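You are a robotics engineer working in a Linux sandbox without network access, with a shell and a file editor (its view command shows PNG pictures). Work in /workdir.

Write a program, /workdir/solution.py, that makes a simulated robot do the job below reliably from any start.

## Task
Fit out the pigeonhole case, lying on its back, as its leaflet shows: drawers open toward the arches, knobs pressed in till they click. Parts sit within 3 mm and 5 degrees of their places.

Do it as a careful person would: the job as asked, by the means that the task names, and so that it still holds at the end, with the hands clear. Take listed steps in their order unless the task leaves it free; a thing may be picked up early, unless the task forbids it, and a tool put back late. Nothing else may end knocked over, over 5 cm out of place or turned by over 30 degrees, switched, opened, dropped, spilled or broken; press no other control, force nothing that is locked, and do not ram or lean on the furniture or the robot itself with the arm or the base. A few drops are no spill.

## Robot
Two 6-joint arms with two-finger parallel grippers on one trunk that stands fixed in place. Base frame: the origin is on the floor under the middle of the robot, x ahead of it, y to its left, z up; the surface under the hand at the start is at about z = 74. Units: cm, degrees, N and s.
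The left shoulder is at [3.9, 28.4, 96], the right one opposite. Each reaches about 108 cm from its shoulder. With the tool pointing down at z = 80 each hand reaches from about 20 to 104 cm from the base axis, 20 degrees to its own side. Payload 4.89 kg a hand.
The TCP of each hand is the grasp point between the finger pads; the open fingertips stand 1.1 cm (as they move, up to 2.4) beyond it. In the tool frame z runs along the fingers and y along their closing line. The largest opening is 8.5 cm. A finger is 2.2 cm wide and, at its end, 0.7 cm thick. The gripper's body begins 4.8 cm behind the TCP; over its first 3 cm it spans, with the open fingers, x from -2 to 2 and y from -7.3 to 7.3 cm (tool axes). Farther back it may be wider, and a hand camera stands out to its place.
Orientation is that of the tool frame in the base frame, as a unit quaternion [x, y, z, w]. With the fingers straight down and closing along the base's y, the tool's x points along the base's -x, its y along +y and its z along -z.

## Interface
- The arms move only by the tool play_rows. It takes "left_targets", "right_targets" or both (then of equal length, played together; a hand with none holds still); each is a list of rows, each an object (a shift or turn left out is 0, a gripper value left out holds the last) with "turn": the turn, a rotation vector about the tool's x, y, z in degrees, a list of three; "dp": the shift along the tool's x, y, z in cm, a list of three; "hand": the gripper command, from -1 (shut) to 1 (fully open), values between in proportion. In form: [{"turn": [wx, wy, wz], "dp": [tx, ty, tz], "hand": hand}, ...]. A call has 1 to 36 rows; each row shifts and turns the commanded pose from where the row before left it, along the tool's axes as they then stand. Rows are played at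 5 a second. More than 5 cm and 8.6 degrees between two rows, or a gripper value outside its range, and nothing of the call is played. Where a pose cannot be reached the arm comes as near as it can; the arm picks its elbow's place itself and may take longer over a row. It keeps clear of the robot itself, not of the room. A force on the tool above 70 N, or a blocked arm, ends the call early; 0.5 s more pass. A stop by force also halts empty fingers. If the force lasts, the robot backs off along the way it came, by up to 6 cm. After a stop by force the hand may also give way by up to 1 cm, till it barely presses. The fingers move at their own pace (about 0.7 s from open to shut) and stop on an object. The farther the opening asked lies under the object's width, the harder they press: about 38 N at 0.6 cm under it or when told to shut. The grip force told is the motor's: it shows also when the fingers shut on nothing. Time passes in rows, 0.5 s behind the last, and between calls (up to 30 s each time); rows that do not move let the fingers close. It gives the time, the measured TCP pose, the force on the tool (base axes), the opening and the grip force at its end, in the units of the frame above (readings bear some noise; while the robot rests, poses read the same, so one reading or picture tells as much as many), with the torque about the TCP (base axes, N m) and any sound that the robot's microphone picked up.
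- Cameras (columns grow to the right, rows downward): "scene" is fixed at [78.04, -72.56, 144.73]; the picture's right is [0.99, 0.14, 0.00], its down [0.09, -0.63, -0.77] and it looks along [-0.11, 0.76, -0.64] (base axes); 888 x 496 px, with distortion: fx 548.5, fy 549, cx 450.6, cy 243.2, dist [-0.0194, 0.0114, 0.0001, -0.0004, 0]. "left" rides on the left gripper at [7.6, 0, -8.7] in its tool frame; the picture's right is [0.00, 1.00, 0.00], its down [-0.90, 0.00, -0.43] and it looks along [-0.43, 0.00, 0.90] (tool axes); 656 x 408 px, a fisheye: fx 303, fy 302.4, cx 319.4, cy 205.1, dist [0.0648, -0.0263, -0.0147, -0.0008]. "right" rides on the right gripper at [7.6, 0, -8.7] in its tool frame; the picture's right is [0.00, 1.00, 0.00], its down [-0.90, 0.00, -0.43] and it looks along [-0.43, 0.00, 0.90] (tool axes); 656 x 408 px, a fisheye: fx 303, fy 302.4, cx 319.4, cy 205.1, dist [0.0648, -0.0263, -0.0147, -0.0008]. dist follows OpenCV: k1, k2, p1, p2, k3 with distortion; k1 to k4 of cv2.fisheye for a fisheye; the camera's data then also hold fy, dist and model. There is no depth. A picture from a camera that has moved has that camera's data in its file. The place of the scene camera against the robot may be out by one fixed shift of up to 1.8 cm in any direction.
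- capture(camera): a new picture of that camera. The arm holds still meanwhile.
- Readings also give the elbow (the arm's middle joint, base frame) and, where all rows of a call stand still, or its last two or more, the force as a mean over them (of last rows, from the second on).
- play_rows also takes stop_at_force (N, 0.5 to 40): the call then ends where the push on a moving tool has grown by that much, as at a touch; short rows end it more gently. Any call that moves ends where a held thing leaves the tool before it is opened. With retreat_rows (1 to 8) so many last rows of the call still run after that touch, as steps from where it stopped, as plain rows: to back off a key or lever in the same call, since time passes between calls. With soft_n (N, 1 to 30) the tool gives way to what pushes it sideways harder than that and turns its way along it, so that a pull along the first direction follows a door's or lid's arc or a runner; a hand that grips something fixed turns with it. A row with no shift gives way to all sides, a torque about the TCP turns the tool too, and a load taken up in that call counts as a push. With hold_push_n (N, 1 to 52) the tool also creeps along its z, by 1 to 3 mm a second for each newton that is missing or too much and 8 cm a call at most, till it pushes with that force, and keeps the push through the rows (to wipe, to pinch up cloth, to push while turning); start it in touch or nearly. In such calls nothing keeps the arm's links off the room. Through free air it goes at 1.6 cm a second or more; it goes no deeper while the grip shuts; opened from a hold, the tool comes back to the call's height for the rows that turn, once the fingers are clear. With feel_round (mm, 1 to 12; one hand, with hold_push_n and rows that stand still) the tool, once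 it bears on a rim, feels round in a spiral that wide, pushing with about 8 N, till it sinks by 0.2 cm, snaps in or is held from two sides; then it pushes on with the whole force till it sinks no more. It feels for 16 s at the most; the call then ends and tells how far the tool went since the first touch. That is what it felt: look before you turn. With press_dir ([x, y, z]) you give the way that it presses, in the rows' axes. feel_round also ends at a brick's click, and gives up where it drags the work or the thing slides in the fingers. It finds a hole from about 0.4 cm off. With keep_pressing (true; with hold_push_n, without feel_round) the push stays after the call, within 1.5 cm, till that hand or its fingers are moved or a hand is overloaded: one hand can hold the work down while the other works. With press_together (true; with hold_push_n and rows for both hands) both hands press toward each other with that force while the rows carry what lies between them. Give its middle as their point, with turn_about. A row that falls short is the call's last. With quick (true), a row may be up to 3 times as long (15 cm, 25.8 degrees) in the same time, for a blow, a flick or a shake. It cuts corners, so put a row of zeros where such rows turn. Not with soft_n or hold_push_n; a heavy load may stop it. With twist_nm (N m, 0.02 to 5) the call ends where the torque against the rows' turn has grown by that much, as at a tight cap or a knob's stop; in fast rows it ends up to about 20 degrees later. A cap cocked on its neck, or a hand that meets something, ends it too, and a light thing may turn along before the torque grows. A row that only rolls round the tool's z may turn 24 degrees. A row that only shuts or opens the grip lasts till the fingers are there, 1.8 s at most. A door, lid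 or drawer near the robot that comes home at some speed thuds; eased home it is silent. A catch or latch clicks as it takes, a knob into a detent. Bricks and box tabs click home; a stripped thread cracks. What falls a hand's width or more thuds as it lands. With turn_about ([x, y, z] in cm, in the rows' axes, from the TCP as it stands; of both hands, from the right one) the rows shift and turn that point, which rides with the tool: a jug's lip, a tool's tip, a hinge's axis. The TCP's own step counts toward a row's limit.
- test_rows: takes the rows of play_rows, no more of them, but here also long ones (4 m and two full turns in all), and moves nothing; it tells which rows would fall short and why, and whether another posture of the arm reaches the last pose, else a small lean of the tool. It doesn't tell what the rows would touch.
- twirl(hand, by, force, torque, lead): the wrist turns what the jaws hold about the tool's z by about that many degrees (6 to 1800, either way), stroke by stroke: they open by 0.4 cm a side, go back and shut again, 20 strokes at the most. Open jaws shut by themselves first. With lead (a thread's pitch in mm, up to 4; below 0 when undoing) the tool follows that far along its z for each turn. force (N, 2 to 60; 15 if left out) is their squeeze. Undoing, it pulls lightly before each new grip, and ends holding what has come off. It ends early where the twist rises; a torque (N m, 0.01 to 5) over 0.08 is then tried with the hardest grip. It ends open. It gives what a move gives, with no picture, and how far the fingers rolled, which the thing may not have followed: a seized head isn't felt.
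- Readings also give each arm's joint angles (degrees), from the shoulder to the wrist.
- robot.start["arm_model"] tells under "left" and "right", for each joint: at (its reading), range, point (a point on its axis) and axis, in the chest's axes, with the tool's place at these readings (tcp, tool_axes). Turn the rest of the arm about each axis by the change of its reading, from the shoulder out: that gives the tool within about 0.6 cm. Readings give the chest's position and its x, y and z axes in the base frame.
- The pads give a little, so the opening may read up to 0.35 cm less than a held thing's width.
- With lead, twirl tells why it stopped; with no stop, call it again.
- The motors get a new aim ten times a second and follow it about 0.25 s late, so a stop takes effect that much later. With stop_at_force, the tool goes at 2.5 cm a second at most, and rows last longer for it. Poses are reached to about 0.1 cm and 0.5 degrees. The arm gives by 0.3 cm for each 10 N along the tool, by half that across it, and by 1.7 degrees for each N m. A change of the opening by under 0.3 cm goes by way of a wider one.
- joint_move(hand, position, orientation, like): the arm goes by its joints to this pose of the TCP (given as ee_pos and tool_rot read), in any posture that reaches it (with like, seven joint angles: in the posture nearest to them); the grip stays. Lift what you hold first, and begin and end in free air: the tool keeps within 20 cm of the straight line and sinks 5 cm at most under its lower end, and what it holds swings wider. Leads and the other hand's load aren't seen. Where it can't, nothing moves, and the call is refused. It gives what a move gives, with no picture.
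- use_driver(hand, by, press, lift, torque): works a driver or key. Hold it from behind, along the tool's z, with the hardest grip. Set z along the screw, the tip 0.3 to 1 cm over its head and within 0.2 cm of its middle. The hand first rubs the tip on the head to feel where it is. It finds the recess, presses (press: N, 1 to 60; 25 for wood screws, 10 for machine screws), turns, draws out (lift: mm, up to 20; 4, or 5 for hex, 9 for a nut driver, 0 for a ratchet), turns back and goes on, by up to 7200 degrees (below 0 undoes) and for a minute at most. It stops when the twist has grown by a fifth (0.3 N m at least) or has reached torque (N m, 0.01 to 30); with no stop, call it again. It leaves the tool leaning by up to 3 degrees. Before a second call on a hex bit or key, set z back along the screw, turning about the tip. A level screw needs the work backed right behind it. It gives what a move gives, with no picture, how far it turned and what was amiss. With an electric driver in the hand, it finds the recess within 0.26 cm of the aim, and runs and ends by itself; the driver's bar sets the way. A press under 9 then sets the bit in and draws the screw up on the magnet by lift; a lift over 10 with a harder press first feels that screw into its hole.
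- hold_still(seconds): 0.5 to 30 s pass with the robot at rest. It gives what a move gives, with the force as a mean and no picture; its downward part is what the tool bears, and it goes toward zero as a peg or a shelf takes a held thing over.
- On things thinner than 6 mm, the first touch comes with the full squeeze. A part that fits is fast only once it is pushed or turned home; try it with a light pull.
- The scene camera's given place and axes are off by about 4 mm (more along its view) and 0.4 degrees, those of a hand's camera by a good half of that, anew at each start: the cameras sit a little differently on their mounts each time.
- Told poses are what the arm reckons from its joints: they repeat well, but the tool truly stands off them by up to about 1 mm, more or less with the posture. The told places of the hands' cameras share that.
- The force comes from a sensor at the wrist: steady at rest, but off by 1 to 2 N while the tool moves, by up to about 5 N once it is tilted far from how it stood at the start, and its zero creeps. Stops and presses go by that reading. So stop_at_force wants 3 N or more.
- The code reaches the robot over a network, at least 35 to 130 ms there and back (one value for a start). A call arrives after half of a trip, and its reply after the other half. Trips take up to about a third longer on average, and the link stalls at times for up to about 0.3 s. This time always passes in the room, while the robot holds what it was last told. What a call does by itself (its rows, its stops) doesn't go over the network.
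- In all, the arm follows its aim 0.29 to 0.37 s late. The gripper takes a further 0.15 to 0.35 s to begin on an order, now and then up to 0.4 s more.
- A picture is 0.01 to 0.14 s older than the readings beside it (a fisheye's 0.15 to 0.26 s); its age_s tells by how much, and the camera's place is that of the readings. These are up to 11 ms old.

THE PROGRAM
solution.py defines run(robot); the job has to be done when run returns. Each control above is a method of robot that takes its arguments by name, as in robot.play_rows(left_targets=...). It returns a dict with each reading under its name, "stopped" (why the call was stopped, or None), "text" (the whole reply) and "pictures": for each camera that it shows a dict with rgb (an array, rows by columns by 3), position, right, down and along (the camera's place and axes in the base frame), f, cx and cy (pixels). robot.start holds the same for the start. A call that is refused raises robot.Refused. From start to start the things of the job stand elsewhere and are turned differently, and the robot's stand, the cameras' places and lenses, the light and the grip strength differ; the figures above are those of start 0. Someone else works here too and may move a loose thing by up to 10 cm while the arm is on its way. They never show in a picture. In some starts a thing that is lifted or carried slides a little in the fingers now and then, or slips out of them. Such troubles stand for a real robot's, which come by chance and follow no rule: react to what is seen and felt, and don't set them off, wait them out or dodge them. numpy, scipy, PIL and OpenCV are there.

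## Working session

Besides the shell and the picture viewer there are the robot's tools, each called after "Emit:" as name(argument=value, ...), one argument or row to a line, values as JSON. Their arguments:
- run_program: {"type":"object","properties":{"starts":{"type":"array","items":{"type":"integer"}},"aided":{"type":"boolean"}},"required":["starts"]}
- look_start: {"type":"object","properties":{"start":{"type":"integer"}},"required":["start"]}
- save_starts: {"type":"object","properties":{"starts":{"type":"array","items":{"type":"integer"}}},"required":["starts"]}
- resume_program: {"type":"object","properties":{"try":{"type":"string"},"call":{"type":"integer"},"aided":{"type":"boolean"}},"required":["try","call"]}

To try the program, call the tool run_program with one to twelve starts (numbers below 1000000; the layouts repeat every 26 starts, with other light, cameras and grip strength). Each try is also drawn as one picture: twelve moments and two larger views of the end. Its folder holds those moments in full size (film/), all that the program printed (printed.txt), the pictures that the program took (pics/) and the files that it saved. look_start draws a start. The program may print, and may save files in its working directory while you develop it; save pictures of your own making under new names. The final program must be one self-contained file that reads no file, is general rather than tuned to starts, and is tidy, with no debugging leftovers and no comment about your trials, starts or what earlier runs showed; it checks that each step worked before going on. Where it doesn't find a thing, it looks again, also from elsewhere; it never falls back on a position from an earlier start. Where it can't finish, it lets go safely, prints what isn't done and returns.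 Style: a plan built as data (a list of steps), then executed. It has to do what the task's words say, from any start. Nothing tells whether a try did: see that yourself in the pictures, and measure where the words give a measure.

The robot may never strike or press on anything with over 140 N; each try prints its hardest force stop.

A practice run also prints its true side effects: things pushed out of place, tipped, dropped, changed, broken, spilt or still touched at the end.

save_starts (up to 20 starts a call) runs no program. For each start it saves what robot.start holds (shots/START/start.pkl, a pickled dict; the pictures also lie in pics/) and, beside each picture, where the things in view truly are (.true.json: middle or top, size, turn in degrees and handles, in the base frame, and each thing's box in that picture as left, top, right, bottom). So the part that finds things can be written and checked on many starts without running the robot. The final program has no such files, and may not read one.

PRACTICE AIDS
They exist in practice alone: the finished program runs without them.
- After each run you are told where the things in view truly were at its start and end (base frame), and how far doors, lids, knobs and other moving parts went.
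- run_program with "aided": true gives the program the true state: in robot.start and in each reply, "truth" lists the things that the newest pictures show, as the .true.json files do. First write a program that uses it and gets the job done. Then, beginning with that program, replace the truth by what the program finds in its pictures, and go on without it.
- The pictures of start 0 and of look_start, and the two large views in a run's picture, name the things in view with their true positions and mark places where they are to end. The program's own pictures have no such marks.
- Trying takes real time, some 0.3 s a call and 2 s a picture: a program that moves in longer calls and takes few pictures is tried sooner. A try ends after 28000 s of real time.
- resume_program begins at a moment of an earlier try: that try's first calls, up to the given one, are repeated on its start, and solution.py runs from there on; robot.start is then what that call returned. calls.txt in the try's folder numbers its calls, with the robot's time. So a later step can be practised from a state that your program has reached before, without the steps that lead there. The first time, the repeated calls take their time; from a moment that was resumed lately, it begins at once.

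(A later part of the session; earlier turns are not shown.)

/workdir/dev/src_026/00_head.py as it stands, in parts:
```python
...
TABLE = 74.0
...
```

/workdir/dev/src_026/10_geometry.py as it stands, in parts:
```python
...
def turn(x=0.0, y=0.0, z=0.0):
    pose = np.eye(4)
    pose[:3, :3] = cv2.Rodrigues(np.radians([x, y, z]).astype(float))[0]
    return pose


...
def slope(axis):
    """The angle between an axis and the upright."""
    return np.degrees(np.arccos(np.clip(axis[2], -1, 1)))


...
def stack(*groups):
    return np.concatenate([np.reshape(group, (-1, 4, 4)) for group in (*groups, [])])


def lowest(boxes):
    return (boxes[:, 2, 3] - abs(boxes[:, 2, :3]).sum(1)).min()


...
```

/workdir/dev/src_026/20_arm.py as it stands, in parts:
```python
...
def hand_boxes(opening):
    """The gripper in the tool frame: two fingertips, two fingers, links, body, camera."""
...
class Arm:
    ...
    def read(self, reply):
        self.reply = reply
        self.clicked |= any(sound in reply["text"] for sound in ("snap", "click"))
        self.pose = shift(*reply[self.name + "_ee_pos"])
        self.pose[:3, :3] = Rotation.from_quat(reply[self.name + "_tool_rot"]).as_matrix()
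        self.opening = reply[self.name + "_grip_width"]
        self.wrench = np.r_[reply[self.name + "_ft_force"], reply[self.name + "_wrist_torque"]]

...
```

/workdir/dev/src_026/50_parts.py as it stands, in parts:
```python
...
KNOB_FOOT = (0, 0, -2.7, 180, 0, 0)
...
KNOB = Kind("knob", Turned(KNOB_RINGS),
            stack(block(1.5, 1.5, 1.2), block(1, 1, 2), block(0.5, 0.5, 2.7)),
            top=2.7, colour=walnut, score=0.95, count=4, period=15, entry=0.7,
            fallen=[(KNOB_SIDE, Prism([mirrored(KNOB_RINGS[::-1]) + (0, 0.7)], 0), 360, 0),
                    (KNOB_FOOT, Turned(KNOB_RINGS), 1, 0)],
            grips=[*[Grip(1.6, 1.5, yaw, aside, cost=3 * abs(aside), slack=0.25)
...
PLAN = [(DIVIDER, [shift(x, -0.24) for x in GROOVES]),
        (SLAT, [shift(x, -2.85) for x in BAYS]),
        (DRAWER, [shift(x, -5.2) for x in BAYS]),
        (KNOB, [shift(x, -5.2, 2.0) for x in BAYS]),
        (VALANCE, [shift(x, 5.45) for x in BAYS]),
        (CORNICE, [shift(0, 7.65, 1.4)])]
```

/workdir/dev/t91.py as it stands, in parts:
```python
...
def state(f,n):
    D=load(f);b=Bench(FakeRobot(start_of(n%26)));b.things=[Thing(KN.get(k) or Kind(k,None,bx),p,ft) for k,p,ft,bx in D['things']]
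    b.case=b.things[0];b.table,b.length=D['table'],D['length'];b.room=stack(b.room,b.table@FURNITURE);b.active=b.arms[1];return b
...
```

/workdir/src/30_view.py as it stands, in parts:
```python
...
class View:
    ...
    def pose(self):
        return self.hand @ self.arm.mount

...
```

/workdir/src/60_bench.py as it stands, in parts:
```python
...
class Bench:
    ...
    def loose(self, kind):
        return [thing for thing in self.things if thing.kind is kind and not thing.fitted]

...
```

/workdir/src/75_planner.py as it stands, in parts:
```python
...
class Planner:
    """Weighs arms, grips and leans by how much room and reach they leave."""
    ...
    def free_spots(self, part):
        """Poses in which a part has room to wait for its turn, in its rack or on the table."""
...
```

```bash
cd /workdir && cat src/40_shapes.py src/45_rods.py; cat dev/t91.py dev/t90.py dev/lib.py dev/fin.py dev/final.sh dev/mk.sh dev/sub.py
```

```text
# ------------------------------------------------------------------------------ shapes
# Every thing's frame has its origin in the middle of its top face, with z upward.

UP = np.array([0.0, 0.0, 1.0])


def rectangle(width, depth, x=0.0, y=0.0):
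    return np.array([(-1, -1), (1, -1), (1, 1), (-1, 1)]) * (width / 2, depth / 2) + (x, y)


def mirrored(right_half):
    """An outline from its right half, which is listed from front to back."""
    return np.r_[right_half, np.array(right_half)[::-1] * (-1, 1)]


def inset(outline, margin):
    """A counter-clockwise outline, drawn in by a margin all round."""
    after = unit(np.roll(outline, -1, 0) - outline)[:, ::-1] * (-1, 1)
    before = np.roll(after, 1, 0)
    return outline + margin * (before + after) / (1 + np.sum(before * after, 1, keepdims=True))


def walk(outline, spacing, margin=0.0):
    """Points along a counter-clockwise outline, and the outward normal at each."""
    points, normals = [], []
    for a, b in zip(outline, np.roll(outline, -1, 0)):
        length = np.linalg.norm(b - a)
        count = max(1, round((length - 2 * margin) / spacing), 3 * bool(margin and length > 0.5))
        if length > 2 * margin:
            way = (b - a) / length
            points += [a + way * (margin + (length - 2 * margin) * (k + 0.5) / count)
                       for k in range(count)]
            normals += [(way[1], -way[0])] * count
    return np.array(points), np.array(normals)


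def level(xy, z=0.0):
    return np.c_[xy, np.full(len(xy), z)]


class Prism:
    """A flat-topped shape with upright sides.  Light tops also stand out from their sides."""

    def __init__(self, outlines, height, spacing=0.3, light=True, bevel=0.0):
        outlines = [inset(outline, bevel) for outline in outlines]
        self.outlines, self.height, self.light = outlines, height, light
        walks = [walk(outline, spacing, 0.08) for outline in outlines]
        self.points, self.normals = (level(np.concatenate(part)) for part in zip(*walks))
        hull = cv2.convexHull(np.float32(outlines[0]))[:, 0]
        ways = level(unit(np.roll(hull, -1, 0) - hull))
        self.corners = [([*corner, -depth], np.cross(before, UP), np.cross(after, UP))
                        for corner, before, after in zip(hull, np.roll(ways, 1, 0), ways)
                        for depth in np.arange(0.25, height - 0.1, spacing)
                        if np.cross(before, after)[2] > 0.7]

    def pattern(self, margin):
        """Points just inside and just outside the top's edge."""
        return [(self.points + side * margin * self.normals)[:, :2] for side in (-1, 1)]

    def edges(self, eye):
        """The edges that show from the eye: points, directions and which way is out."""
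        facing = np.sum(unit(eye - self.points) * self.normals, 1)
        side = facing * self.height / (np.linalg.norm(eye - self.points, axis=1) + self.height)
        above, below = eye[2] > 0, eye[2] < -self.height
        top = ((side >= 0.001) != above) | (self.light & (side > 0.01))
        foot = (side >= 0.001) != below
        along = np.cross(UP, self.normals)
        lower = [(self.points[foot] - self.height * UP, along[foot], self.normals[foot] - UP)]
        if self.corners:
            points, first, second = np.array(self.corners).swapaxes(0, 1)
            rim = np.sum((eye - points) * first, 1) * np.sum((eye - points) * second, 1) < 0
            lower.append((points[rim], 0 * points[rim] + UP, (first + second)[rim]))
        lower = [np.concatenate(part) for part in zip(*lower)]
        crossings = eye + (lower[0] - eye) * eye[2] / (eye[2] - lower[0][:, 2:])
        free = [not above or cv2.pointPolygonTest(np.float32(self.outlines[0]), (x, y), True) < 0.005
                for x, y, _ in crossings]
        upper = self.points, along, self.normals + UP * (not above)
        return [np.concatenate([high[top], low[free]]) for high, low in zip(upper, lower)]


class Turned:
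    """A round shape, given by the radius and the height of its rings from the top down."""

    light = False

    def __init__(self, rings):
        self.radii, self.heights = np.array(rings, float).T
        around = np.concatenate([np.linspace(0, 2 * np.pi, round(60 * radius), False)
                                 for radius in self.radii])
        radii, heights = np.repeat(rings, np.rint(60 * self.radii).astype(int), 0).T
        self.normals = level(np.c_[np.cos(around), np.sin(around)])
        self.points = radii[:, None] * self.normals + heights[:, None] * UP

    def radius(self, heights):
        return np.interp(-heights, -self.heights, self.radii, 0, 0)

    def pattern(self, margin):
        """Points within and just outside its widest ring."""
        return [self.normals[:, :2] * (self.radii.max() + side * margin) for side in (-1, 1.5)]

    def edges(self, eye):
        """Its outline: where lines of sight graze its rings, or the flanks between them."""
        heights = np.tile(np.arange(-0.05, self.heights[-1] + 0.02, -0.1), 2)
        radii = self.radius(heights)
        slopes = (self.radius(heights + 0.01) - radii) / 0.01
        grazing = (radii + slopes * (eye[2] - heights)) / np.hypot(*eye[:2])
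        around = (np.arctan2(eye[1], eye[0])
                  + np.repeat((-1, 1), len(heights) // 2) * np.arccos(grazing.clip(-1, 1)))
        normals = level(np.c_[np.cos(around), np.sin(around)])
        points = np.r_[self.points, radii[:, None] * normals + heights[:, None] * UP]
        along = np.r_[np.cross(UP, self.normals), slopes[:, None] * normals + UP]
        sights = points[:, None] + np.linspace(-3, 3, 120)[:, None] * unit(eye - points)[:, None]
        rim = np.all(np.hypot(sights[..., 0], sights[..., 1]) > self.radius(sights[..., 2]) - 0.003, 1)
        rim[len(self.points):] &= abs(grazing) < 1
        return points[rim], along[rim], np.r_[self.normals, normals][rim]


def find_edges(view, shape, pose, blockers, reach):
    """Looks across each edge of the shape, `reach` pixels either way, for it in the picture.

    Returns the edge's points, and in the picture: where they are, the way across, and
    the contrast there.
    """
    points, along, out = shape.edges(moved(inverse(pose), view.eye))
    shown = view.shows(moved(pose, points), blockers)
    points, along, out = points[shown], along[shown], out[shown]
    pixels = view.project(moved(pose, points))
    if not len(points):
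        return points, pixels, pixels, np.zeros(0)
    tangent = unit(view.project(moved(pose, points + 0.01 * along)) - pixels)
    across = tangent[:, ::-1] * (1, -1)
    outward = view.project(moved(pose, points + 0.01 * out)) - pixels
    across *= np.sign(np.sum(across * outward, 1))[:, None]
    offsets = np.arange(-reach - 1.5, reach + 1.6, 0.5)
    probes = pixels[:, None] + offsets[:, None] * across[:, None]
    profile = sum(sample(view.smooth, probes + k * tangent[:, None]) for k in (-1.2, 0, 1.2)) / 3
    drop, offsets = profile[:, :-4] - profile[:, 4:], offsets[2:-2]
    contrast = np.linalg.norm(drop, axis=2) / np.sqrt(3)
    if shape.light:
        contrast = np.where((points[:, 2:] == 0) & (drop[..., 0] < 0), 0.3, 1) * contrast
    peak = (contrast[:, 1:-1] >= contrast[:, :-2]) & (contrast[:, 1:-1] > contrast[:, 2:])
    liking = peak * np.sqrt(contrast[:, 1:-1]) * np.exp(-0.5 * (offsets[1:-1] / reach) ** 2)
    rows, best = np.arange(len(points)), liking.argmax(1) + 1
    before, at, after = (contrast[rows, best + k] for k in (-1, 0, 1))
    offset = offsets[best] + 0.25 * ((after - before) / (2 * at - before - after + 1e-6)).clip(-2, 2)
    return points, pixels + offset[:, None] * across, across, at * peak.any(1)


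def agreement(view, shape, pose, blockers):
    """The share of a shape's edges that the picture shows, lengthwise and crosswise alike."""
    points, seen, across, contrast = find_edges(view, shape, pose, blockers, 2.5)
    miss = np.sum((view.project(moved(pose, points)) - seen) * across, 1)
    shares = ramp(contrast, 2, 8) / (1 + miss ** 4) @ across ** 2 / (np.sum(across ** 2, 0) + 1)
    return shares.mean()


def fit(views, shape, pose, spread, blockers=stack(), reaches=(5, 3, 2), calibrate=(),
        pivot=np.eye(4)):
    """Fits a shape's pose to the edges in the views.

    `spread` tells how far the pose may be off along and about the axes of `pivot` (0: not
    at all).  The camera mounts of the arms in `calibrate` are fitted along.  Returns the
    pose and the share of the edges that the pictures bear out.
    """
    spread = np.r_[spread, [0.4, 0.4, 0.4, 0.5, 0.5, 0.5] * len(calibrate)]
    mounts, free = [arm.mount for arm in calibrate], np.flatnonzero(spread)

    def placed(values):
        steps = np.zeros(len(spread))
        steps[free] = values * spread[free]
        for k, arm in enumerate(calibrate):
            arm.mount = mounts[k] @ as_pose(steps[6 * k + 6:6 * k + 12])
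        return pose @ pivot @ as_pose(steps[:6]) @ inverse(pivot)

    def misses(values):
        guess = placed(values)
        return np.concatenate([np.sum((view.project(moved(guess, points)) - seen) * across, 1)
                               for view, (points, seen, across, _) in zip(views, edges)])

    values, ones = np.zeros(len(free)), np.eye(len(free))
    for reach in reaches:
        edges = [find_edges(view, shape, placed(values), blockers, reach) for view in views]
        weights = ramp(np.concatenate([[], *[edge[3] for edge in edges]]), 2, 12)
        if weights.sum() < 8:
            return placed(0 * values), 0.0
        miss = misses(values)
        slopes = np.stack([misses(values + 0.01 * one) - miss for one in ones], 1) / 0.01
        change = 0 * values
        for _ in range(12):
            pull = slopes.T * weights / (1 + ((miss + slopes @ change) / (0.2 * reach)) ** 2)
            change = -np.linalg.solve(pull @ slopes + ones, pull @ miss + values)
        values = values + change
    return placed(values), float(np.mean((abs(misses(values)) < 0.9) & (weights > 0.2)))


# ----------------------------------------------------------- boxes that lie any way round

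def find_rods(views, spot, radius, known):
    """Straight edges in space round a spot, by their ends: where strokes of three views meet."""
    found = []
    for view in views:
        rays, rods, numbers = view.strokes[0], [np.zeros((0, 2, 3))], [np.zeros(0, int)]
        for other in [other for other in views if other is not view]:
            depths = other.planes @ (other.eye - view.eye) / (rays @ other.planes.T)
            ends = view.eye + depths.swapaxes(1, 2)[..., None] * rays[:, None]
            middles, lengths = ends.mean(2), np.linalg.norm(ends[:, :, 0] - ends[:, :, 1], axis=2)
            spans = np.sum(other.strokes[0].prod(1), 1)
            nearness = np.einsum("nmi,mei->nme", unit(middles - other.eye), other.strokes[0])
            fair = ((nearness.min(2) > spans) & (abs(view.planes @ other.planes.T) < 0.97)
                    & (abs(lengths - 8.5) < 7) & np.all(abs(ends[..., 2] - TABLE - 9) < 9.3, 2)
                    & (np.linalg.norm((middles - spot)[..., :2], axis=2) < radius))
            rods.append(ends[fair])
            numbers.append(np.nonzero(fair)[0])
        rods, numbers = np.concatenate(rods), np.concatenate(numbers)
        spans = rods[:, 1:] - rods[:, :1]
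        points = rods[:, :1] + np.linspace(0.1, 0.9, 5)[:, None] * spans
        votes = sum(other.drawn(points, unit(spans))[0].mean(1) for other in views)
        order = np.argsort(-votes)
        best = order[np.unique(numbers[order], return_index=True)[1]]
        best = best[(votes[best] > 2.7) & (within(points[best], known, 0.25).mean(1) < 0.7)]
        found += [((votes[k] - 2) ** 2 * np.linalg.norm(spans[k]), rods[k]) for k in best]
    found.sort(key=lambda entry: -entry[0])
    return np.reshape([rod for _, rod in found[:450]], (-1, 2, 3))


def boxes_on(rods, size):
    """The middles' poses of all boxes of this half size that have two of the rods for edges."""
    middles, spans = rods.mean(1), rods[:, 1] - rods[:, 0]
    ways, halves = unit(spans), np.linalg.norm(spans, axis=1) / 2
    i, j = np.nonzero((abs(ways @ ways.T) < 0.07) & (halves[:, None] > halves))
    third = unit(np.cross(ways[i], ways[j]))
    axes = np.stack([ways[i], np.cross(third, ways[i]), third], 2)
    x, y, z = np.einsum("nij,ni->jn", axes, middles[j] - middles[i])
    found = []
    for order, side in itertools.product(map(list, itertools.permutations(range(3))), (1, -1)):
        a, b, c = size[order]
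        fair = ((abs(abs(x) - a) + halves[i] < a + 0.6) & (abs(abs(y) - b) + halves[j] < b + 0.6)
                & (abs(abs(z - side * c) - c) < 0.25))
        offsets = np.c_[x - np.sign(x) * a, np.sign(y) * b, 0 * z + side * c][fair]
        poses = np.tile(np.eye(4), (len(offsets), 1, 1))
        poses[:, :3, order] = axes[fair]
        poses[:, :3, 3] = middles[i[fair]] + np.einsum("nij,nj->ni", axes[fair], offsets)
        poses[:, :3, 0] *= np.linalg.det(poses)[:, None]
        found.append(poses[poses[:, 2, 3] - abs(poses[:, 2, :3]) @ size > TABLE - 0.4])
    return stack(*found)


def outlined(views, middles, size, known):
    """For each such box, the share of its edges that strokes run along."""
    marks = np.array([np.roll((along, a, b), axis) for axis in range(3)
                      for along in np.linspace(-1, 1, 2 * int(size[axis]) + 3)[1:-1]
                      for a in (-1, 1) for b in (-1, 1)])
    faces, axes = marks * (abs(marks) == 1), middles[:, :3, :3].swapaxes(1, 2)
    points, ways = marks * size @ axes + middles[:, None, :3, 3], (1 - abs(faces)) @ axes
    own, hits, count = ~within(points, known, 0.15), 0, 30
    for view in views:
        eyes = np.einsum("nij,nj->ni", axes, view.eye - middles[:, :3, 3]) / size
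        facing = own & ((eyes[:, None] * faces).max(2) > 1)
        drawn, shown = view.drawn(points, ways)
        hits, count = hits + np.sum(drawn & facing, 1), count + np.sum(shown & facing, 1)
    return hits / count


exec(open('/workdir/dev/fin.py').read())
def note(*a): pass
def state(f,n):
    D=load(f);b=Bench(FakeRobot(start_of(n%26)));b.things=[Thing(KN.get(k) or Kind(k,None,bx),p,ft) for k,p,ft,bx in D['things']]
    b.case=b.things[0];b.table,b.length=D['table'],D['length'];b.room=stack(b.room,b.table@FURNITURE);b.active=b.arms[1];return b
if __name__=='__main__':
  b=state('/workdir/dev/s85.pkl',85);P=Planner(b);k=b.loose(KNOB)[0];place=PLAN[3][1][3]
  g=[g for g in KNOB.grips if g.face==KNOB_FOOT][0]
  for tw in k.twins[:8]:
    t=Thing(KNOB,tw);print([(l,round(c,1)) for l in LEANS for fl in (0,180) if (c:=P.taking(t,b.arms[1],g,fl,l,(k,)))<30 and abs(l)>=30])
  S=P.free_spots(k);print(len(S))
  for s in S[:12]:
    m2=P.choose(Thing(KNOB,s),place,None,[k],15);m1=[m.cost for tw in k.twins if (m:=P.choose(Thing(KNOB,tw),None,s,[k],40))]
    print(s[:3,3],s[:3,2],m2 and round(m2.cost,1),np.round(m1,1))
exec(open('/workdir/dev/fin.py').read())
def note(*a):
    if LOUD: print(*a)
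LOUD=False
b=replay('026_start85',85);b.explore();f=Fitter(b);f.finder.take_stock(DIVIDER, SLAT, DRAWER, HOLDER, CORNICE, VALANCE, KNOB)
for t in b.loose(KNOB): print(t.pose[:3,3],t.tilt)
for K,pl in PLAN[:3]:
    for t,p in zip(b.loose(K),pl): t.pose=b.case.pose@p;t.fitted=True
ks=b.loose(KNOB);near=lambda x,y:min(ks,key=lambda t:np.hypot(t.pose[0,3]-x,t.pose[1,3]-y))
for (x,y),p in zip(((64,-53),(29,-59),(62,-60)),(PLAN[3][1][k] for k in (0,1,2))): t=near(x,y);t.pose=b.case.pose@p;t.fitted=True
b.things.remove(near(51,-70));LOUD=True
V=[b.view(i,3.0) for i in range(103,107)]
f.finder.search(KNOB,V,Grid(shift(51,-70,TABLE),(-35,35),(-35,35),0.2))
k=b.loose(KNOB)[0];print(k.pose[:3,3],k.tilt,[(t.kind.name,gaps(k.boxes,t.boxes).min().round(1)) for t in b.things if t is not k and gaps(k.boxes,t.boxes).min()<5])
show([zoom(b.view(i,3.0),k.pose[:3,3],40,40,4) for i in (102,103,104,105,106)]+[zoom(b.view(101,3.0),(51,-70,75),40,40,4)],3)
pickle.dump(dict(things=[(t.kind.name,t.pose,t.fitted,t.kind.boxes) for t in b.things],table=b.table,length=b.length),open('/workdir/dev/s85.pkl','wb'))
b.active=b.arms[1];T=time.time()
try: print(f.planner.plan(KNOB,[PLAN[3][1][3]]))
except Trouble as t: print(t,time.time()-T)
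"""dev: load the src files into one namespace"""
import glob,pickle,sys,os,time
import numpy as np
np.set_printoptions(precision=2,suppress=True,linewidth=170)
for _f in sorted(glob.glob('/workdir/src/*.py')):
    exec(compile(open(_f).read(),_f,'exec'))
class FakeRobot:
    def __init__(s,start): s.start=start
def load(f): return pickle.load(open(f,'rb'))
def start_of(n): return load(f'/workdir/shots/{n}/start.pkl')
import json
def truth(n):
    out={}
    for c in('scene','left','right'):
        for t in json.load(open(f'/workdir/shots/{n%26}/pics/000_{c}.true.json'))['things']: out[(t['name'],tuple(t['centre']))]=t
    return list(out.values())
_PIC=start_of(0)['pictures']['left']
def views_of(log,arms=None):
    if arms is None:
        r=FakeRobot(start_of(0));arms={k:Arm(r,k) for k in('left','right')}
        for d in log: arms[d['arm']].mount=d['mount'].copy()
    V=[]
    for d in log:
        a=arms[d['arm']];a.pose=d['hand'];a.opening=d['opening']
        v=View(dict(_PIC,rgb=cv2.imdecode(d['rgb'],1)),a);v.tag=d['tag'];V.append(v)
    return V,arms
def show(ims,cols=2,s=1.0,out='/workdir/pics/a.png',names=None):
    o=[]
    for k,i in enumerate(ims):
        if i.dtype!=np.uint8: i=np.uint8(np.clip(i,0,1)*255)
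        i=np.dstack([i]*3) if i.ndim==2 else i[...,::-1]
        i=np.ascontiguousarray(cv2.resize(i,None,fx=s,fy=s,interpolation=cv2.INTER_CUBIC if s>1 else cv2.INTER_AREA))
        cv2.putText(i,str(names[k] if names else k),(4,14),0,.5,(0,255,255));o.append(i)
    H=max(i.shape[0] for i in o);W=max(i.shape[1] for i in o)
    o=[cv2.copyMakeBorder(i,0,H-i.shape[0]+2,0,W-i.shape[1]+2,0) for i in o]
    while len(o)%cols: o.append(o[0]*0)
    cv2.imwrite(out,np.vstack([np.hstack(o[k:k+cols]) for k in range(0,len(o),cols)]))
def mosaic(V,g,z):
    num=0;den=1e-9
    for v in V:
        P=g.points(z);uv=v.project(P);w=sample(v.usable,uv)*(unit(v.eye-P)[...,2])**24
        num=num+w[...,None]*sample(v.rgb,uv);den=den+w[...,None]
    return np.uint8(num/den)
def survey_of(n):
    f=sorted(glob.glob(f'/workdir/runs/*_start{n}/survey.pkl'))[-1];return load(f)
def bench_of(n):
    D=survey_of(n);V,arms=views_of(D['log'])
    for k,a in arms.items(): a.mount=D['mounts'][k]
    b=Bench(FakeRobot(start_of(n)));b.arms=[arms['left'],arms['right']];b.views=V
    b.table=D['table'];b.length=D['length']
    b.things=[Thing({"case":CASE,"leaflet":LEAFLET}[k],p,k=="case") for k,p in D['things']];b.case=b.things[0]
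    b.room=stack(b.room,b.table@FURNITURE)
    return b
def crop(v,p,r=50,s=3):
    u=v.project(np.array(p,float));M=np.array([[s,0,s*(r-u[0])],[0,s,s*(r-u[1])]])
    return cv2.warpAffine(v.rgb,M,(2*r*s,2*r*s),flags=cv2.INTER_CUBIC)
def tpose(t): return shift(*t['centre'][:2],t['foot_top_z'][1])@turn(z=t['yaw'])
KN={k.name:k for k in(CASE,LEAFLET,HOLDER,DIVIDER,SLAT,DRAWER,KNOB,VALANCE,CORNICE)}
def run_of(name):
    D=load(glob.glob(f'/workdir/runs/{name}/log.pkl')[0]);V,arms=views_of(D['log'])
    for k,a in arms.items(): a.mount=D['end']['mounts'][k]
    for v,d in zip(V,D['log']):
        v.load=d['load'] and Thing(KN[d['load'][0]],d['load'][1])
        v.things=[Thing(KN.get(n) or Kind(n,None,bx),p,f) for n,p,f,bx in d['state']['things']] if d['state'] else []
    return V,arms,D
def zoom(v,p,w=110,h=80,s=4,over=()):
    u=v.project(np.array(p,float)) if len(p)==3 else np.array(p,float);M=np.array([[s,0,s*(w-u[0])],[0,s,s*(h-u[1])]])
    im=cv2.warpAffine(v.rgb,M,(int(2*w*s),int(2*h*s)),flags=cv2.INTER_CUBIC)
    for shape,pose in over:
        for q in v.project(moved(pose,shape.edges(moved(inverse(pose),v.eye))[0])):
            cv2.circle(im,tuple(np.int32(np.rint(M@[*q,1]))),1,(255,0,0),-1)
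    return im

def bench_at(name,i):
    """bench as it was at view i of a run"""
    V,arms,D=run_of(name);n=int(name.split('start')[1]);st=D['log'][i]['state']
    b=Bench(FakeRobot(start_of(n%26)));b.arms=[arms['left'],arms['right']]
    b.table,b.length,b.room,b.unknown=st['table'],st['length'],st['room'],st['unknown']
    b.room=stack(b.room[:1],b.table@FURNITURE)
    b.calibrated=list(b.arms);b.active=arms[st['active']];b.things=V[i].things;b.case=b.things[0]
    first=[v for v in V if v.tag.startswith('pick')][0]
    for k in (DIVIDER,SLAT): b.slots[k]=[t.pose for t in first.things if t.kind is k]
    return b,V
"""dev: views of a final run (no log)"""
exec(open('/workdir/dev/lib.py').read())
def pics_of(name):
    out=[]
    for f in sorted(glob.glob(f'/workdir/runs/{name}/pics/*.png'),key=lambda f:int(os.path.basename(f).split('_')[0])):
        n,cam=os.path.basename(f)[:-4].split('_')[:2]
        if cam in('left','right'): out.append((int(n),cam,f))
    return out
def pic(f): return dict(json.load(open(f[:-4]+'.json')),rgb=cv2.imread(f)[...,::-1].copy())
if __name__=='__main__' and sys.argv[0].endswith('fin.py'):
    ims=[];names=[]
    for a in sys.argv[3:]:
        r,ids=a.split(':');P=pics_of(r)
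        for i in map(int,ids.split(',')): ims.append(pic(P[i][2])['rgb']);names.append(f'{r[4:]} {i%len(P)} n{P[i][0]}')
    show(ims,int(sys.argv[1]),float(sys.argv[2]),names=names)
def replay(name,n):
    """a bench whose looks are served from a final run's pictures"""
    P=pics_of(name);st=dict(start_of(n%26));st['pictures']={c:pic(f) for _,c,f in P[:2]}
    told={a:Arm(FakeRobot(start_of(n%26)),a).mount for a in('left','right')}
    for c in told:
        h=View.told_pose(st['pictures'][c])@inverse(told[c]);st[c+'_ee_pos']=h[:3,3];st[c+'_tool_rot']=Rotation.from_matrix(h[:3,:3]).as_quat()
    b=Bench(FakeRobot(st));b.next=2
    def view(i,opening=8.5):
        _,c,f=P[i];arm=[a for a in b.arms if a.name==c][0];p=pic(f)
        arm.pose=View.told_pose(p)@inverse(told[c]);U,_,Vt=np.linalg.svd(arm.pose[:3,:3]);arm.pose[:3,:3]=U@Vt;arm.opening=opening;return View(p,arm)
    for a in b.arms:
        def play(poses,opening=None,a=a,**k): a.pose=poses[-1]
        def look(a=a):
            v=view(b.next);assert v.arm is a,b.next;b.next+=1;return v
        a.play,a.look=play,look
    b.view=view;return b
cd /workdir && cat src/*.py | grep -v -E '^ *note\(' | python -c "import sys;sys.stdout.write(sys.stdin.read().rstrip()+'\n')" > solution.py
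cd /workdir && cat src/*.py dev/hook.py > solution.py && python -m py_compile solution.py && (python -m pyflakes solution.py 2>/dev/null; true)
def sub(f,*pairs):
    f='/workdir/src/'+f;s=open(f).read()
    for a,b in pairs:
        assert s.count(a)==1,(f,a,s.count(a))
        s=s.replace(a,b)
    open(f,'w').write(s)
def between(f,a,b,new):
    f='/workdir/src/'+f;s=open(f).read();i=s.index(a);j=s.index(b,i) if b else len(s)
    open(f,'w').write(s[:i]+new+s[j:])
```

```bash
cd /workdir && export OMP_NUM_THREADS=1 && cat > dev/t94.py <<'EOF'
exec(open('/workdir/dev/t91.py').read().split("if __name__")[0])
b=state('/workdir/dev/s85.pkl',85);P=Planner(b);k=b.loose(KNOB)[0];place=PLAN[3][1][3]
g=[g for g in KNOB.grips if g.face==KNOB_FOOT][0]
print(k.pose[:3,3],k.tilt)
S=P.free_spots(k)
s=S[0];print(s, slope(s[:3,2]))
for lean in (30,35,40,50,-30,-35,-40,-50):
  for flip in (0,180):
    hold=g.hold(flip,lean)
    for tw in range(0,360,45):
        end=s@turn(z=tw)@hold
        hand=end@stack(hand_boxes(round(g.width,1))[:2],hand_boxes(round(g.opening,1)))
        if slope(-end[:3,2])<63: print(lean,flip,tw,round(slope(-end[:3,2])),round(lowest(hand)-TABLE,2),[round(lowest(hand[i:i+1])-TABLE,2) for i in range(len(hand))], 'take',round(lowest(k.pose@hold@hand_boxes(3.0))-TABLE,2))
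EOF
python dev/t94.py; python dev/t91.py
```

```text
[ 56.91 -71.15  74.1 ] 179.47301505675208
[[ 0.02  0.17 -0.98 62.67]
 [ 1.   -0.    0.02 -5.03]
 [ 0.   -0.98 -0.17 74.74]
 [ 0.    0.    0.    1.  ]] 100.0
30 0 135 60 -1.83 [np.float64(0.47), np.float64(-1.2), np.float64(0.99), np.float64(-1.66), np.float64(1.34), np.float64(-1.62), np.float64(2.42), np.float64(-1.83), np.float64(3.76), np.float64(-1.68), np.float64(0.33), np.float64(1.22), np.float64(1.29)] take 0.29
30 0 180 50 -0.52 [np.float64(-0.52), np.float64(-0.52), np.float64(-0.48), np.float64(-0.48), np.float64(-0.03), np.float64(-0.03), np.float64(1.27), np.float64(1.27), np.float64(1.47), np.float64(1.47), np.float64(3.43), np.float64(4.3), np.float64(2.59)] take 0.29
30 0 225 60 -1.83 [np.float64(-1.2), np.float64(0.47), np.float64(-1.66), np.float64(0.99), np.float64(-1.62), np.float64(1.34), np.float64(-1.83), np.float64(2.42), np.float64(-1.68), np.float64(3.76), np.float64(0.33), np.float64(1.22), np.float64(1.29)] take 0.29
30 180 0 50 -0.52 [np.float64(-0.52), np.float64(-0.52), np.float64(-0.48), np.float64(-0.48), np.float64(-0.03), np.float64(-0.03), np.float64(1.27), np.float64(1.27), np.float64(1.47), np.float64(1.47), np.float64(3.43), np.float64(4.3), np.float64(2.59)] take 0.29
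30 180 45 60 -1.83 [np.float64(-1.2), np.float64(0.47), np.float64(-1.66), np.float64(0.99), np.float64(-1.62), np.float64(1.34), np.float64(-1.83), np.float64(2.42), np.float64(-1.68), np.float64(3.76), np.float64(0.33), np.float64(1.22), np.float64(1.29)] take 0.29
30 180 315 60 -1.83 [np.float64(0.47), np.float64(-1.2), np.float64(0.99), np.float64(-1.66), np.float64(1.34), np.float64(-1.62), np.float64(2.42), np.float64(-1.83), np.float64(3.76), np.float64(-1.68), np.float64(0.33), np.float64(1.22), np.float64(1.29)] take 0.29
35 0 135 57 -1.65 [np.float64(0.47), np.float64(-1.2), np.float64(1.0), np.float64(-1.65), np.float64(1.38), np.float64(-1.58), np.float64(2.63), np.float64(-1.61), np.float64(4.02), np.float64(-1.45), np.float64(0.69), np.float64(1.81), np.float64(1.95)] take 0.28
35 0 180 45 -0.52 [np.float64(-0.52), np.float64(-0.52), np.float64(-0.48), np.float64(-0.48), np.float64(0.02), np.float64(0.02), np.float64(1.57), np.float64(1.57), np.float64(1.79), np.float64(1.79), np.float64(3.95), np.float64(5.15), np.float64(3.53)] take 0.28
35 0 225 57 -1.65 [np.float64(-1.2), np.float64(0.47), np.float64(-1.65), np.float64(1.0), np.float64(-1.58), np.float64(1.38), np.float64(-1.61), np.float64(2.63), np.float64(-1.45), np.float64(4.02), np.float64(0.69), np.float64(1.81), np.float64(1.95)] take 0.28
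35 180 0 45 -0.52 [np.float64(-0.52), np.float64(-0.52), np.float64(-0.48), np.float64(-0.48), np.float64(0.02), np.float64(0.02), np.float64(1.57), np.float64(1.57), np.float64(1.79), np.float64(1.79), np.float64(3.95), np.float64(5.15), np.float64(3.53)] take 0.29
35 180 45 57 -1.65 [np.float64(-1.2), np.float64(0.47), np.float64(-1.65), np.float64(1.0), np.float64(-1.58), np.float64(1.38), np.float64(-1.61), np.float64(2.63), np.float64(-1.45), np.float64(4.02), np.float64(0.69), np.float64(1.81), np.float64(1.95)] take 0.29
35 180 315 57 -1.65 [np.float64(0.47), np.float64(-1.2), np.float64(1.0), np.float64(-1.65), np.float64(1.38), np.float64(-1.58), np.float64(2.63), np.float64(-1.61), np.float64(4.02), np.float64(-1.45), np.float64(0.69), np.float64(1.81), np.float64(1.95)] take 0.29
40 0 135 55 -1.63 [np.float64(0.49), np.float64(-1.18), np.float64(1.02), np.float64(-1.63), np.float64(1.42), np.float64(-1.54), np.float64(2.84), np.float64(-1.41), np.float64(4.26), np.float64(-1.23), np.float64(1.03), np.float64(2.38), np.float64(2.6)] take 0.28
40 0 180 40 -0.52 [np.float64(-0.52), np.float64(-0.52), np.float64(-0.46), np.float64(-0.46), np.float64(0.07), np.float64(0.07), np.float64(1.87), np.float64(1.87), np.float64(2.1), np.float64(2.1), np.float64(4.44), np.float64(5.97), np.float64(4.44)] take 0.28
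40 0 225 55 -1.63 [np.float64(-1.18), np.float64(0.49), np.float64(-1.63), np.float64(1.02), np.float64(-1.54), np.float64(1.42), np.float64(-1.41), np.float64(2.84), np.float64(-1.23), np.float64(4.26), np.float64(1.03), np.float64(2.38), np.float64(2.6)] take 0.28
40 180 0 40 -0.52 [np.float64(-0.52), np.float64(-0.52), np.float64(-0.46), np.float64(-0.46), np.float64(0.07), np.float64(0.07), np.float64(1.87), np.float64(1.87), np.float64(2.1), np.float64(2.1), np.float64(4.44), np.float64(5.97), np.float64(4.44)] take 0.28
40 180 45 55 -1.63 [np.float64(-1.18), np.float64(0.49), np.float64(-1.63), np.float64(1.02), np.float64(-1.54), np.float64(1.42), np.float64(-1.41), np.float64(2.84), np.float64(-1.23), np.float64(4.26), np.float64(1.03), np.float64(2.38), np.float64(2.6)] take 0.28
40 180 315 55 -1.63 [np.float64(0.49), np.float64(-1.18), np.float64(1.02), np.float64(-1.63), np.float64(1.42), np.float64(-1.54), np.float64(2.84), np.float64(-1.41), np.float64(4.26), np.float64(-1.23), np.float64(1.03), np.float64(2.38), np.float64(2.6)] take 0.28
50 0 135 50 -1.58 [np.float64(0.54), np.float64(-1.14), np.float64(1.07), np.float64(-1.58), np.float64(1.52), np.float64(-1.44), np.float64(3.23), np.float64(-1.01), np.float64(4.72), np.float64(-0.82), np.float64(1.64), np.float64(3.4), np.float64(3.8)] take -0.19
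50 0 180 30 -0.47 [np.float64(-0.47), np.float64(-0.47), np.float64(-0.41), np.float64(-0.41), np.float64(0.2), np.float64(0.2), np.float64(2.43), np.float64(2.43), np.float64(2.69), np.float64(2.69), np.float64(5.34), np.float64(7.47), np.float64(6.18)] take -0.19
50 0 225 50 -1.58 [np.float64(-1.14), np.float64(0.54), np.float64(-1.58), np.float64(1.07), np.float64(-1.44), np.float64(1.52), np.float64(-1.01), np.float64(3.23), np.float64(-0.82), np.float64(4.72), np.float64(1.64), np.float64(3.4), np.float64(3.8)] take -0.19
50 180 0 30 -0.47 [np.float64(-0.47), np.float64(-0.47), np.float64(-0.41), np.float64(-0.41), np.float64(0.2), np.float64(0.2), np.float64(2.43), np.float64(2.43), np.float64(2.69), np.float64(2.69), np.float64(5.34), np.float64(7.47), np.float64(6.18)] take -0.16
50 180 45 50 -1.58 [np.float64(-1.14), np.float64(0.54), np.float64(-1.58), np.float64(1.07), np.float64(-1.44), np.float64(1.52), np.float64(-1.01), np.float64(3.23), np.float64(-0.82), np.float64(4.72), np.float64(1.64), np.float64(3.4), np.float64(3.8)] take -0.16
50 180 315 50 -1.58 [np.float64(0.54), np.float64(-1.14), np.float64(1.07), np.float64(-1.58), np.float64(1.52), np.float64(-1.44), np.float64(3.23), np.float64(-1.01), np.float64(4.72), np.float64(-0.82), np.float64(1.64), np.float64(3.4), np.float64(3.8)] take -0.16
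-30 0 0 50 -0.93 [np.float64(-0.52), np.float64(-0.52), np.float64(-0.48), np.float64(-0.48), np.float64(-0.03), np.float64(-0.03), np.float64(1.27), np.float64(1.27), np.float64(1.47), np.float64(1.47), np.float64(3.43), np.float64(4.3), np.float64(-0.93)] take 0.29
-30 0 45 60 -1.83 [np.float64(0.47), np.float64(-1.2), np.float64(0.99), np.float64(-1.66), np.float64(1.34), np.float64(-1.62), np.float64(2.42), np.float64(-1.83), np.float64(3.76), np.float64(-1.68), np.float64(0.33), np.float64(1.22), np.float64(-1.08)] take 0.29
-30 0 315 60 -1.83 [np.float64(-1.2), np.float64(0.47), np.float64(-1.66), np.float64(0.99), np.float64(-1.62), np.float64(1.34), np.float64(-1.83), np.float64(2.42), np.float64(-1.68), np.float64(3.76), np.float64(0.33), np.float64(1.22), np.float64(-1.08)] take 0.29
-30 180 135 60 -1.83 [np.float64(-1.2), np.float64(0.47), np.float64(-1.66), np.float64(0.99), np.float64(-1.62), np.float64(1.34), np.float64(-1.83), np.float64(2.42), np.float64(-1.68), np.float64(3.76), np.float64(0.33), np.float64(1.22), np.float64(-1.08)] take 0.29
-30 180 180 50 -0.93 [np.float64(-0.52), np.float64(-0.52), np.float64(-0.48), np.float64(-0.48), np.float64(-0.03), np.float64(-0.03), np.float64(1.27), np.float64(1.27), np.float64(1.47), np.float64(1.47), np.float64(3.43), np.float64(4.3), np.float64(-0.93)] take 0.29
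-30 180 225 60 -1.83 [np.float64(0.47), np.float64(-1.2), np.float64(0.99), np.float64(-1.66), np.float64(1.34), np.float64(-1.62), np.float64(2.42), np.float64(-1.83), np.float64(3.76), np.float64(-1.68), np.float64(0.33), np.float64(1.22), np.float64(-1.08)] take 0.29
-35 0 0 45 -0.52 [np.float64(-0.52), np.float64(-0.52), np.float64(-0.48), np.float64(-0.48), np.float64(0.02), np.float64(0.02), np.float64(1.57), np.float64(1.57), np.float64(1.79), np.float64(1.79), np.float64(3.95), np.float64(5.15), np.float64(0.27)] take 0.29
-35 0 45 57 -1.65 [np.float64(0.47), np.float64(-1.2), np.float64(1.0), np.float64(-1.65), np.float64(1.38), np.float64(-1.58), np.float64(2.63), np.float64(-1.61), np.float64(4.02), np.float64(-1.45), np.float64(0.69), np.float64(1.81), np.float64(-0.21)] take 0.29
-35 0 315 57 -1.65 [np.float64(-1.2), np.float64(0.47), np.float64(-1.65), np.float64(1.0), np.float64(-1.58), np.float64(1.38), np.float64(-1.61), np.float64(2.63), np.float64(-1.45), np.float64(4.02), np.float64(0.69), np.float64(1.81), np.float64(-0.21)] take 0.29
-35 180 135 57 -1.65 [np.float64(-1.2), np.float64(0.47), np.float64(-1.65), np.float64(1.0), np.float64(-1.58), np.float64(1.38), np.float64(-1.61), np.float64(2.63), np.float64(-1.45), np.float64(4.02), np.float64(0.69), np.float64(1.81), np.float64(-0.21)] take 0.28
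-35 180 180 45 -0.52 [np.float64(-0.52), np.float64(-0.52), np.float64(-0.48), np.float64(-0.48), np.float64(0.02), np.float64(0.02), np.float64(1.57), np.float64(1.57), np.float64(1.79), np.float64(1.79), np.float64(3.95), np.float64(5.15), np.float64(0.27)] take 0.28
-35 180 225 57 -1.65 [np.float64(0.47), np.float64(-1.2), np.float64(1.0), np.float64(-1.65), np.float64(1.38), np.float64(-1.58), np.float64(2.63), np.float64(-1.61), np.float64(4.02), np.float64(-1.45), np.float64(0.69), np.float64(1.81), np.float64(-0.21)] take 0.28
-40 0 0 40 -0.52 [np.float64(-0.52), np.float64(-0.52), np.float64(-0.46), np.float64(-0.46), np.float64(0.07), np.float64(0.07), np.float64(1.87), np.float64(1.87), np.float64(2.1), np.float64(2.1), np.float64(4.44), np.float64(5.97), np.float64(1.48)] take 0.28
-40 0 45 55 -1.63 [np.float64(0.49), np.float64(-1.18), np.float64(1.02), np.float64(-1.63), np.float64(1.42), np.float64(-1.54), np.float64(2.84), np.float64(-1.41), np.float64(4.26), np.float64(-1.23), np.float64(1.03), np.float64(2.38), np.float64(0.65)] take 0.28
-40 0 315 55 -1.63 [np.float64(-1.18), np.float64(0.49), np.float64(-1.63), np.float64(1.02), np.float64(-1.54), np.float64(1.42), np.float64(-1.41), np.float64(2.84), np.float64(-1.23), np.float64(4.26), np.float64(1.03), np.float64(2.38), np.float64(0.65)] take 0.28
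-40 180 135 55 -1.63 [np.float64(-1.18), np.float64(0.49), np.float64(-1.63), np.float64(1.02), np.float64(-1.54), np.float64(1.42), np.float64(-1.41), np.float64(2.84), np.float64(-1.23), np.float64(4.26), np.float64(1.03), np.float64(2.38), np.float64(0.65)] take 0.28
-40 180 180 40 -0.52 [np.float64(-0.52), np.float64(-0.52), np.float64(-0.46), np.float64(-0.46), np.float64(0.07), np.float64(0.07), np.float64(1.87), np.float64(1.87), np.float64(2.1), np.float64(2.1), np.float64(4.44), np.float64(5.97), np.float64(1.48)] take 0.28
-40 180 225 55 -1.63 [np.float64(0.49), np.float64(-1.18), np.float64(1.02), np.float64(-1.63), np.float64(1.42), np.float64(-1.54), np.float64(2.84), np.float64(-1.41), np.float64(4.26), np.float64(-1.23), np.float64(1.03), np.float64(2.38), np.float64(0.65)] take 0.28
-50 0 0 30 -0.47 [np.float64(-0.47), np.float64(-0.47), np.float64(-0.41), np.float64(-0.41), np.float64(0.2), np.float64(0.2), np.float64(2.43), np.float64(2.43), np.float64(2.69), np.float64(2.69), np.float64(5.34), np.float64(7.47), np.float64(3.88)] take 0.27
-50 0 45 50 -1.58 [np.float64(0.54), np.float64(-1.14), np.float64(1.07), np.float64(-1.58), np.float64(1.52), np.float64(-1.44), np.float64(3.23), np.float64(-1.01), np.float64(4.72), np.float64(-0.82), np.float64(1.64), np.float64(3.4), np.float64(2.35)] take 0.27
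-50 0 315 50 -1.58 [np.float64(-1.14), np.float64(0.54), np.float64(-1.58), np.float64(1.07), np.float64(-1.44), np.float64(1.52), np.float64(-1.01), np.float64(3.23), np.float64(-0.82), np.float64(4.72), np.float64(1.64), np.float64(3.4), np.float64(2.35)] take 0.27
-50 180 135 50 -1.58 [np.float64(-1.14), np.float64(0.54), np.float64(-1.58), np.float64(1.07), np.float64(-1.44), np.float64(1.52), np.float64(-1.01), np.float64(3.23), np.float64(-0.82), np.float64(4.72), np.float64(1.64), np.float64(3.4), np.float64(2.35)] take 0.27
-50 180 180 30 -0.47 [np.float64(-0.47), np.float64(-0.47), np.float64(-0.41), np.float64(-0.41), np.float64(0.2), np.float64(0.2), np.float64(2.43), np.float64(2.43), np.float64(2.69), np.float64(2.69), np.float64(5.34), np.float64(7.47), np.float64(3.88)] take 0.27
-50 180 225 50 -1.58 [np.float64(0.54), np.float64(-1.14), np.float64(1.07), np.float64(-1.58), np.float64(1.52), np.float64(-1.44), np.float64(3.23), np.float64(-1.01), np.float64(4.72), np.float64(-0.82), np.float64(1.64), np.float64(3.4), np.float64(2.35)] take 0.27
[(-30, np.float64(1.5)), (-30, np.float64(1.5)), (30, np.float64(1.5)), (30, np.float64(2.3)), (-35, np.float64(1.8)), (-35, np.float64(1.8)), (35, np.float64(1.8)), (35, np.float64(2.9)), (-40, np.float64(4.7)), (-40, np.float64(2.0)), (40, np.float64(2.0)), (40, np.float64(7.0))]
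[]
[]
[]
[(-30, np.float64(1.5)), (-30, np.float64(1.5)), (30, np.float64(2.3)), (30, np.float64(1.5)), (-35, np.float64(1.8)), (-35, np.float64(1.8)), (35, np.float64(2.8)), (35, np.float64(1.8)), (-40, np.float64(2.0)), (-40, np.float64(4.7)), (40, np.float64(7.0)), (40, np.float64(2.0))]
[]
[]
[]
40
[62.67 -5.03 74.74] [-0.98  0.02 -0.17] None []
[66.67 -5.1  74.74] [-0.68  0.71 -0.17] 5.3 []
[66.6  -9.1  74.74] [ 0.98 -0.02 -0.17] None []
[66.6  -9.1  74.74] [-0.71 -0.68 -0.17] None []
[70.67 -5.17 74.74] [ 0.02  0.98 -0.17] 5.3 []
[70.67 -5.17 74.74] [ 0.68 -0.71 -0.17] None []
[38.67 -4.61 74.74] [ 0.68 -0.71 -0.17] 11.0 []
[ 66.53 -13.1   74.74] [-0.02 -0.98 -0.17] 5.3 []
[38.6  -8.61 74.74] [ 0.02  0.98 -0.17] 8.1 []
[ 66.46 -17.1   74.74] [-0.71 -0.68 -0.17] None []
[34.67 -4.54 74.74] [ 0.71  0.68 -0.17] 6.5 []
[34.67 -4.54 74.74] [-0.02 -0.98 -0.17] 5.3 []
```

```bash
cd /workdir && ls runs | sed 's/_start.*//' | uniq -c | tr '\n' ' '; echo; for d in runs/0{14,15,16,17,18,19,21,22,23,24}_*; do grep -H "trouble" $d/printed.txt 2>/dev/null | cut -c1-140 | head -4; done | sed 's#runs/##; s#/printed.txt##' | head -90
```

```text
      1 003       1 004       1 005       1 006       1 007       1 008       1 009       2 010       2 011      12 012      12 013       3 014       1 015       1 016       4 017       6 018      12 019      12 020      12 021      12 022      12 023       8 024       8 025      12 026 
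```

```bash
cd /workdir && ls runs/026_start81 && head -30 runs/026_start81/calls.txt && grep -n -i -E "left the|thud|slip|slid" runs/026_*/calls.txt | cut -c1-220 | head -40; cat dev/hook_fall.py
```

```text
calls.txt
film
film.png
pics
printed.txt
solution.py
1 1.5 s play_rows
2 3.0 s play_rows
3 6.6 s play_rows
4 9.7 s play_rows
5 16.1 s play_rows
6 17.2 s hold_still
7 17.3 s capture
8 21.2 s play_rows
9 22.3 s hold_still
10 22.4 s capture
11 26.5 s play_rows
12 27.6 s hold_still
13 27.6 s capture
14 31.4 s play_rows
15 32.5 s hold_still
16 32.5 s capture
17 38.8 s play_rows
18 43.3 s play_rows
19 44.4 s hold_still
20 44.5 s capture
21 48.2 s play_rows
22 49.3 s hold_still
23 49.4 s capture
24 52.9 s play_rows
25 54.0 s hold_still
26 54.0 s capture
27 56.4 s play_rows
28 57.4 s hold_still
29 57.5 s capture
30 63.8 s play_rows

def _run(robot):
    bench=Bench(robot);f=Fitter(bench);P=f.planner
    bench.explore();f.finder.take_stock(DIVIDER, SLAT, DRAWER, HOLDER, CORNICE, VALANCE, KNOB)
    seed=int(abs(robot.start['left_ee_pos'][2]*100));rng=np.random.default_rng(seed)
    def tell(m,w): note(w,m.part.kind.name,m.place is None,m.arm.name,m.part.pose[:3,3],m.part.tilt,m.grip,any(m.grip.face),slope(-(m.part.pose@m.hold)[:3,2]),slope(-(m.goal@m.hold)[:3,2]),m.cost)
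    def lay(parts,tip):
        P.taking.cache_clear()
        for part in parts:
            spots=P.table_spots(part,*tip)
            for k in rng.permutation(len(spots)):
                m=P.choose(part,None,spots[k],least=9)
                if m:
                    tell(m,'lay')
                    try: f.carry_out(m)
                    except Trouble as t: note('trouble',t);f.recover(m);return
                    if m.part in bench.things: f.look_again(m.part)
                    return
    tips=[[(90,0)],[(-90,0)],[(0,90)],[(90,0),(180,0)]]
    for kind,seq in ((DRAWER,tips[seed%4]),(VALANCE,[(90*(-1)**seed,0)]),(DRAWER,tips[(seed//4)%2]),(VALANCE,[(-90*(-1)**seed,0)])):
        note('ROUND',kind.name,seq)
        for tip in seq: lay(sorted(bench.loose(kind),key=lambda p:-round(p.tilt/30)),tip)
        failed=None
        for leg in range(7):
            if not failed and not any(map(P.astray,bench.loose(kind))): break
            try: m=failed or P.plan(kind,list(dict(PLAN)[kind]))
            except Trouble as t: note('trouble plan',t);return
            if m.place is not None: break
            tell(m,'recover' if failed else 'move')
            try: (f.recover if failed else f.carry_out)(m);failed=None
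            except Trouble as t: note('trouble',t);failed=m;P.shunned.append(m)
        note('RESULT',[round(p.tilt) for p in bench.loose(kind)])
    f.stand_clear()
```

```bash
cd /workdir && ls runs/023_* -d | head -3; ls runs/023_start33 2>/dev/null; f=$(ls -d runs/023_* | head -1); ls $f; head -c 600 $f/printed.txt; echo; cat dev/hook.py; cat dev/nt.sh
```

```text
runs/023_start52
runs/023_start55
runs/023_start56
calls.txt
film
film.png
log.pkl
notes.txt
pics
printed.txt
solution.py


# ---- dev hook
import pickle as _pickle, time as _time, traceback as _tb, sys as _sys, re as _re
np.set_printoptions(precision=2,suppress=True,linewidth=200)
_LIMIT=4500;_LOG=[];_S={'n':0,'t':0,'bench':None,'states':[]}
def _fmt(a):
    if isinstance(a,(float,np.floating)): return f'{a:.2f}'
    if isinstance(a,tuple): return ' '.join(map(_fmt,a))
    if isinstance(a,np.ndarray): return '['+' '.join(f'{x:.2f}' for x in a.ravel())+']'
    if isinstance(a,Grip): return f'G({a.width:.1f},{a.depth},{a.yaw:.0f},{a.aside},{a.slew})'
    return str(a)
_NF=open('notes.txt','w')
def note(*a): print(f"{_S['t']:.0f}s c{_S['n']} v{len(_LOG)-1}",_fmt(a),flush=True,file=_NF)
def _state(b):
    return dict(things=[(t.kind.name,t.pose.copy(),t.fitted,t.kind.boxes if t.kind.name=='rack' else None) for t in b.things],mounts={a.name:a.mount for a in b.arms},table=b.table,length=b.length,
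        room=b.room,unknown=b.unknown,active=b.active and b.active.name,calibrated=[a.name for a in b.calibrated],call=_S['n'],view=len(_LOG))
_vi=View.__init__
def _init(self,picture,arm):
    _vi(self,picture,arm)
    f=_sys._getframe(1);names=[]
    while f and len(names)<5: names.append(f.f_code.co_name);f=f.f_back
    b=_S['bench']
    _LOG.append(dict(tag='/'.join(names[1:4]),arm=arm.name,hand=arm.pose,opening=arm.opening,mount=arm.mount,time=arm.reply['time'],rgb=cv2.imencode('.png',self.rgb)[1],
        load=arm.load and (arm.load.kind.name,arm.load.pose.copy()),state=b and _state(b),truth=_S.get('truth')))
    self.no=len(_LOG)-1
View.__init__=_init
_bi=Bench.__init__
def _binit(self,robot): _bi(self,robot);_S['bench']=self
Bench.__init__=_binit
class _Robot:
    def __init__(s,r): s.r=r;s.start=r.start;s.Refused=r.Refused
    def __getattr__(s,name):
        def call(**k):
            if _S['t']>_LIMIT: raise RuntimeError('dev time limit')
            out=getattr(s.r,name)(**k);_S['n']+=1;_S['t']=out.get('time',_S['t'])
            if name=='capture': _S['truth']=out.get('truth')
            extra=[l for l in out['text'].split('\n') if l.strip() and not _re.match(r'(time|left_|right_|chest|picture)',l.strip())]
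            extra=[l.replace("the force on the tool changed by as much as was asked; the commanded pose now lies on the row's line, as far along as the tool got","F") for l in extra if 'joints allow' not in l and not _re.match('hardest press|stops so far',l)]
            if name!='capture' and (extra or out.get('stopped')): note('  >',name,[x for x in k if 'targets' not in x],' | '.join(extra)[:330])
            return out
        return call
_run=run
def run(robot):
    try: _run(_Robot(robot))
    except Exception as e: note('EXC',_tb.format_exc()[-900:]);print('EXC',repr(e))
    note('END')
    _pickle.dump(dict(log=_LOG,end=_state(_S['bench'])),open('log.pkl','wb'))
# usage: nt.sh run [grep args]
f=/workdir/runs/$1/notes.txt; shift
sed -e 's/-0\.00/0/g' -e 's/0\.00/0/g' -e 's/\([ [-]\)0\./\1./g' -e 's/  */ /g' $f | grep "${@:-.}" | cut -d' ' -f3- | cut -c1-190
```

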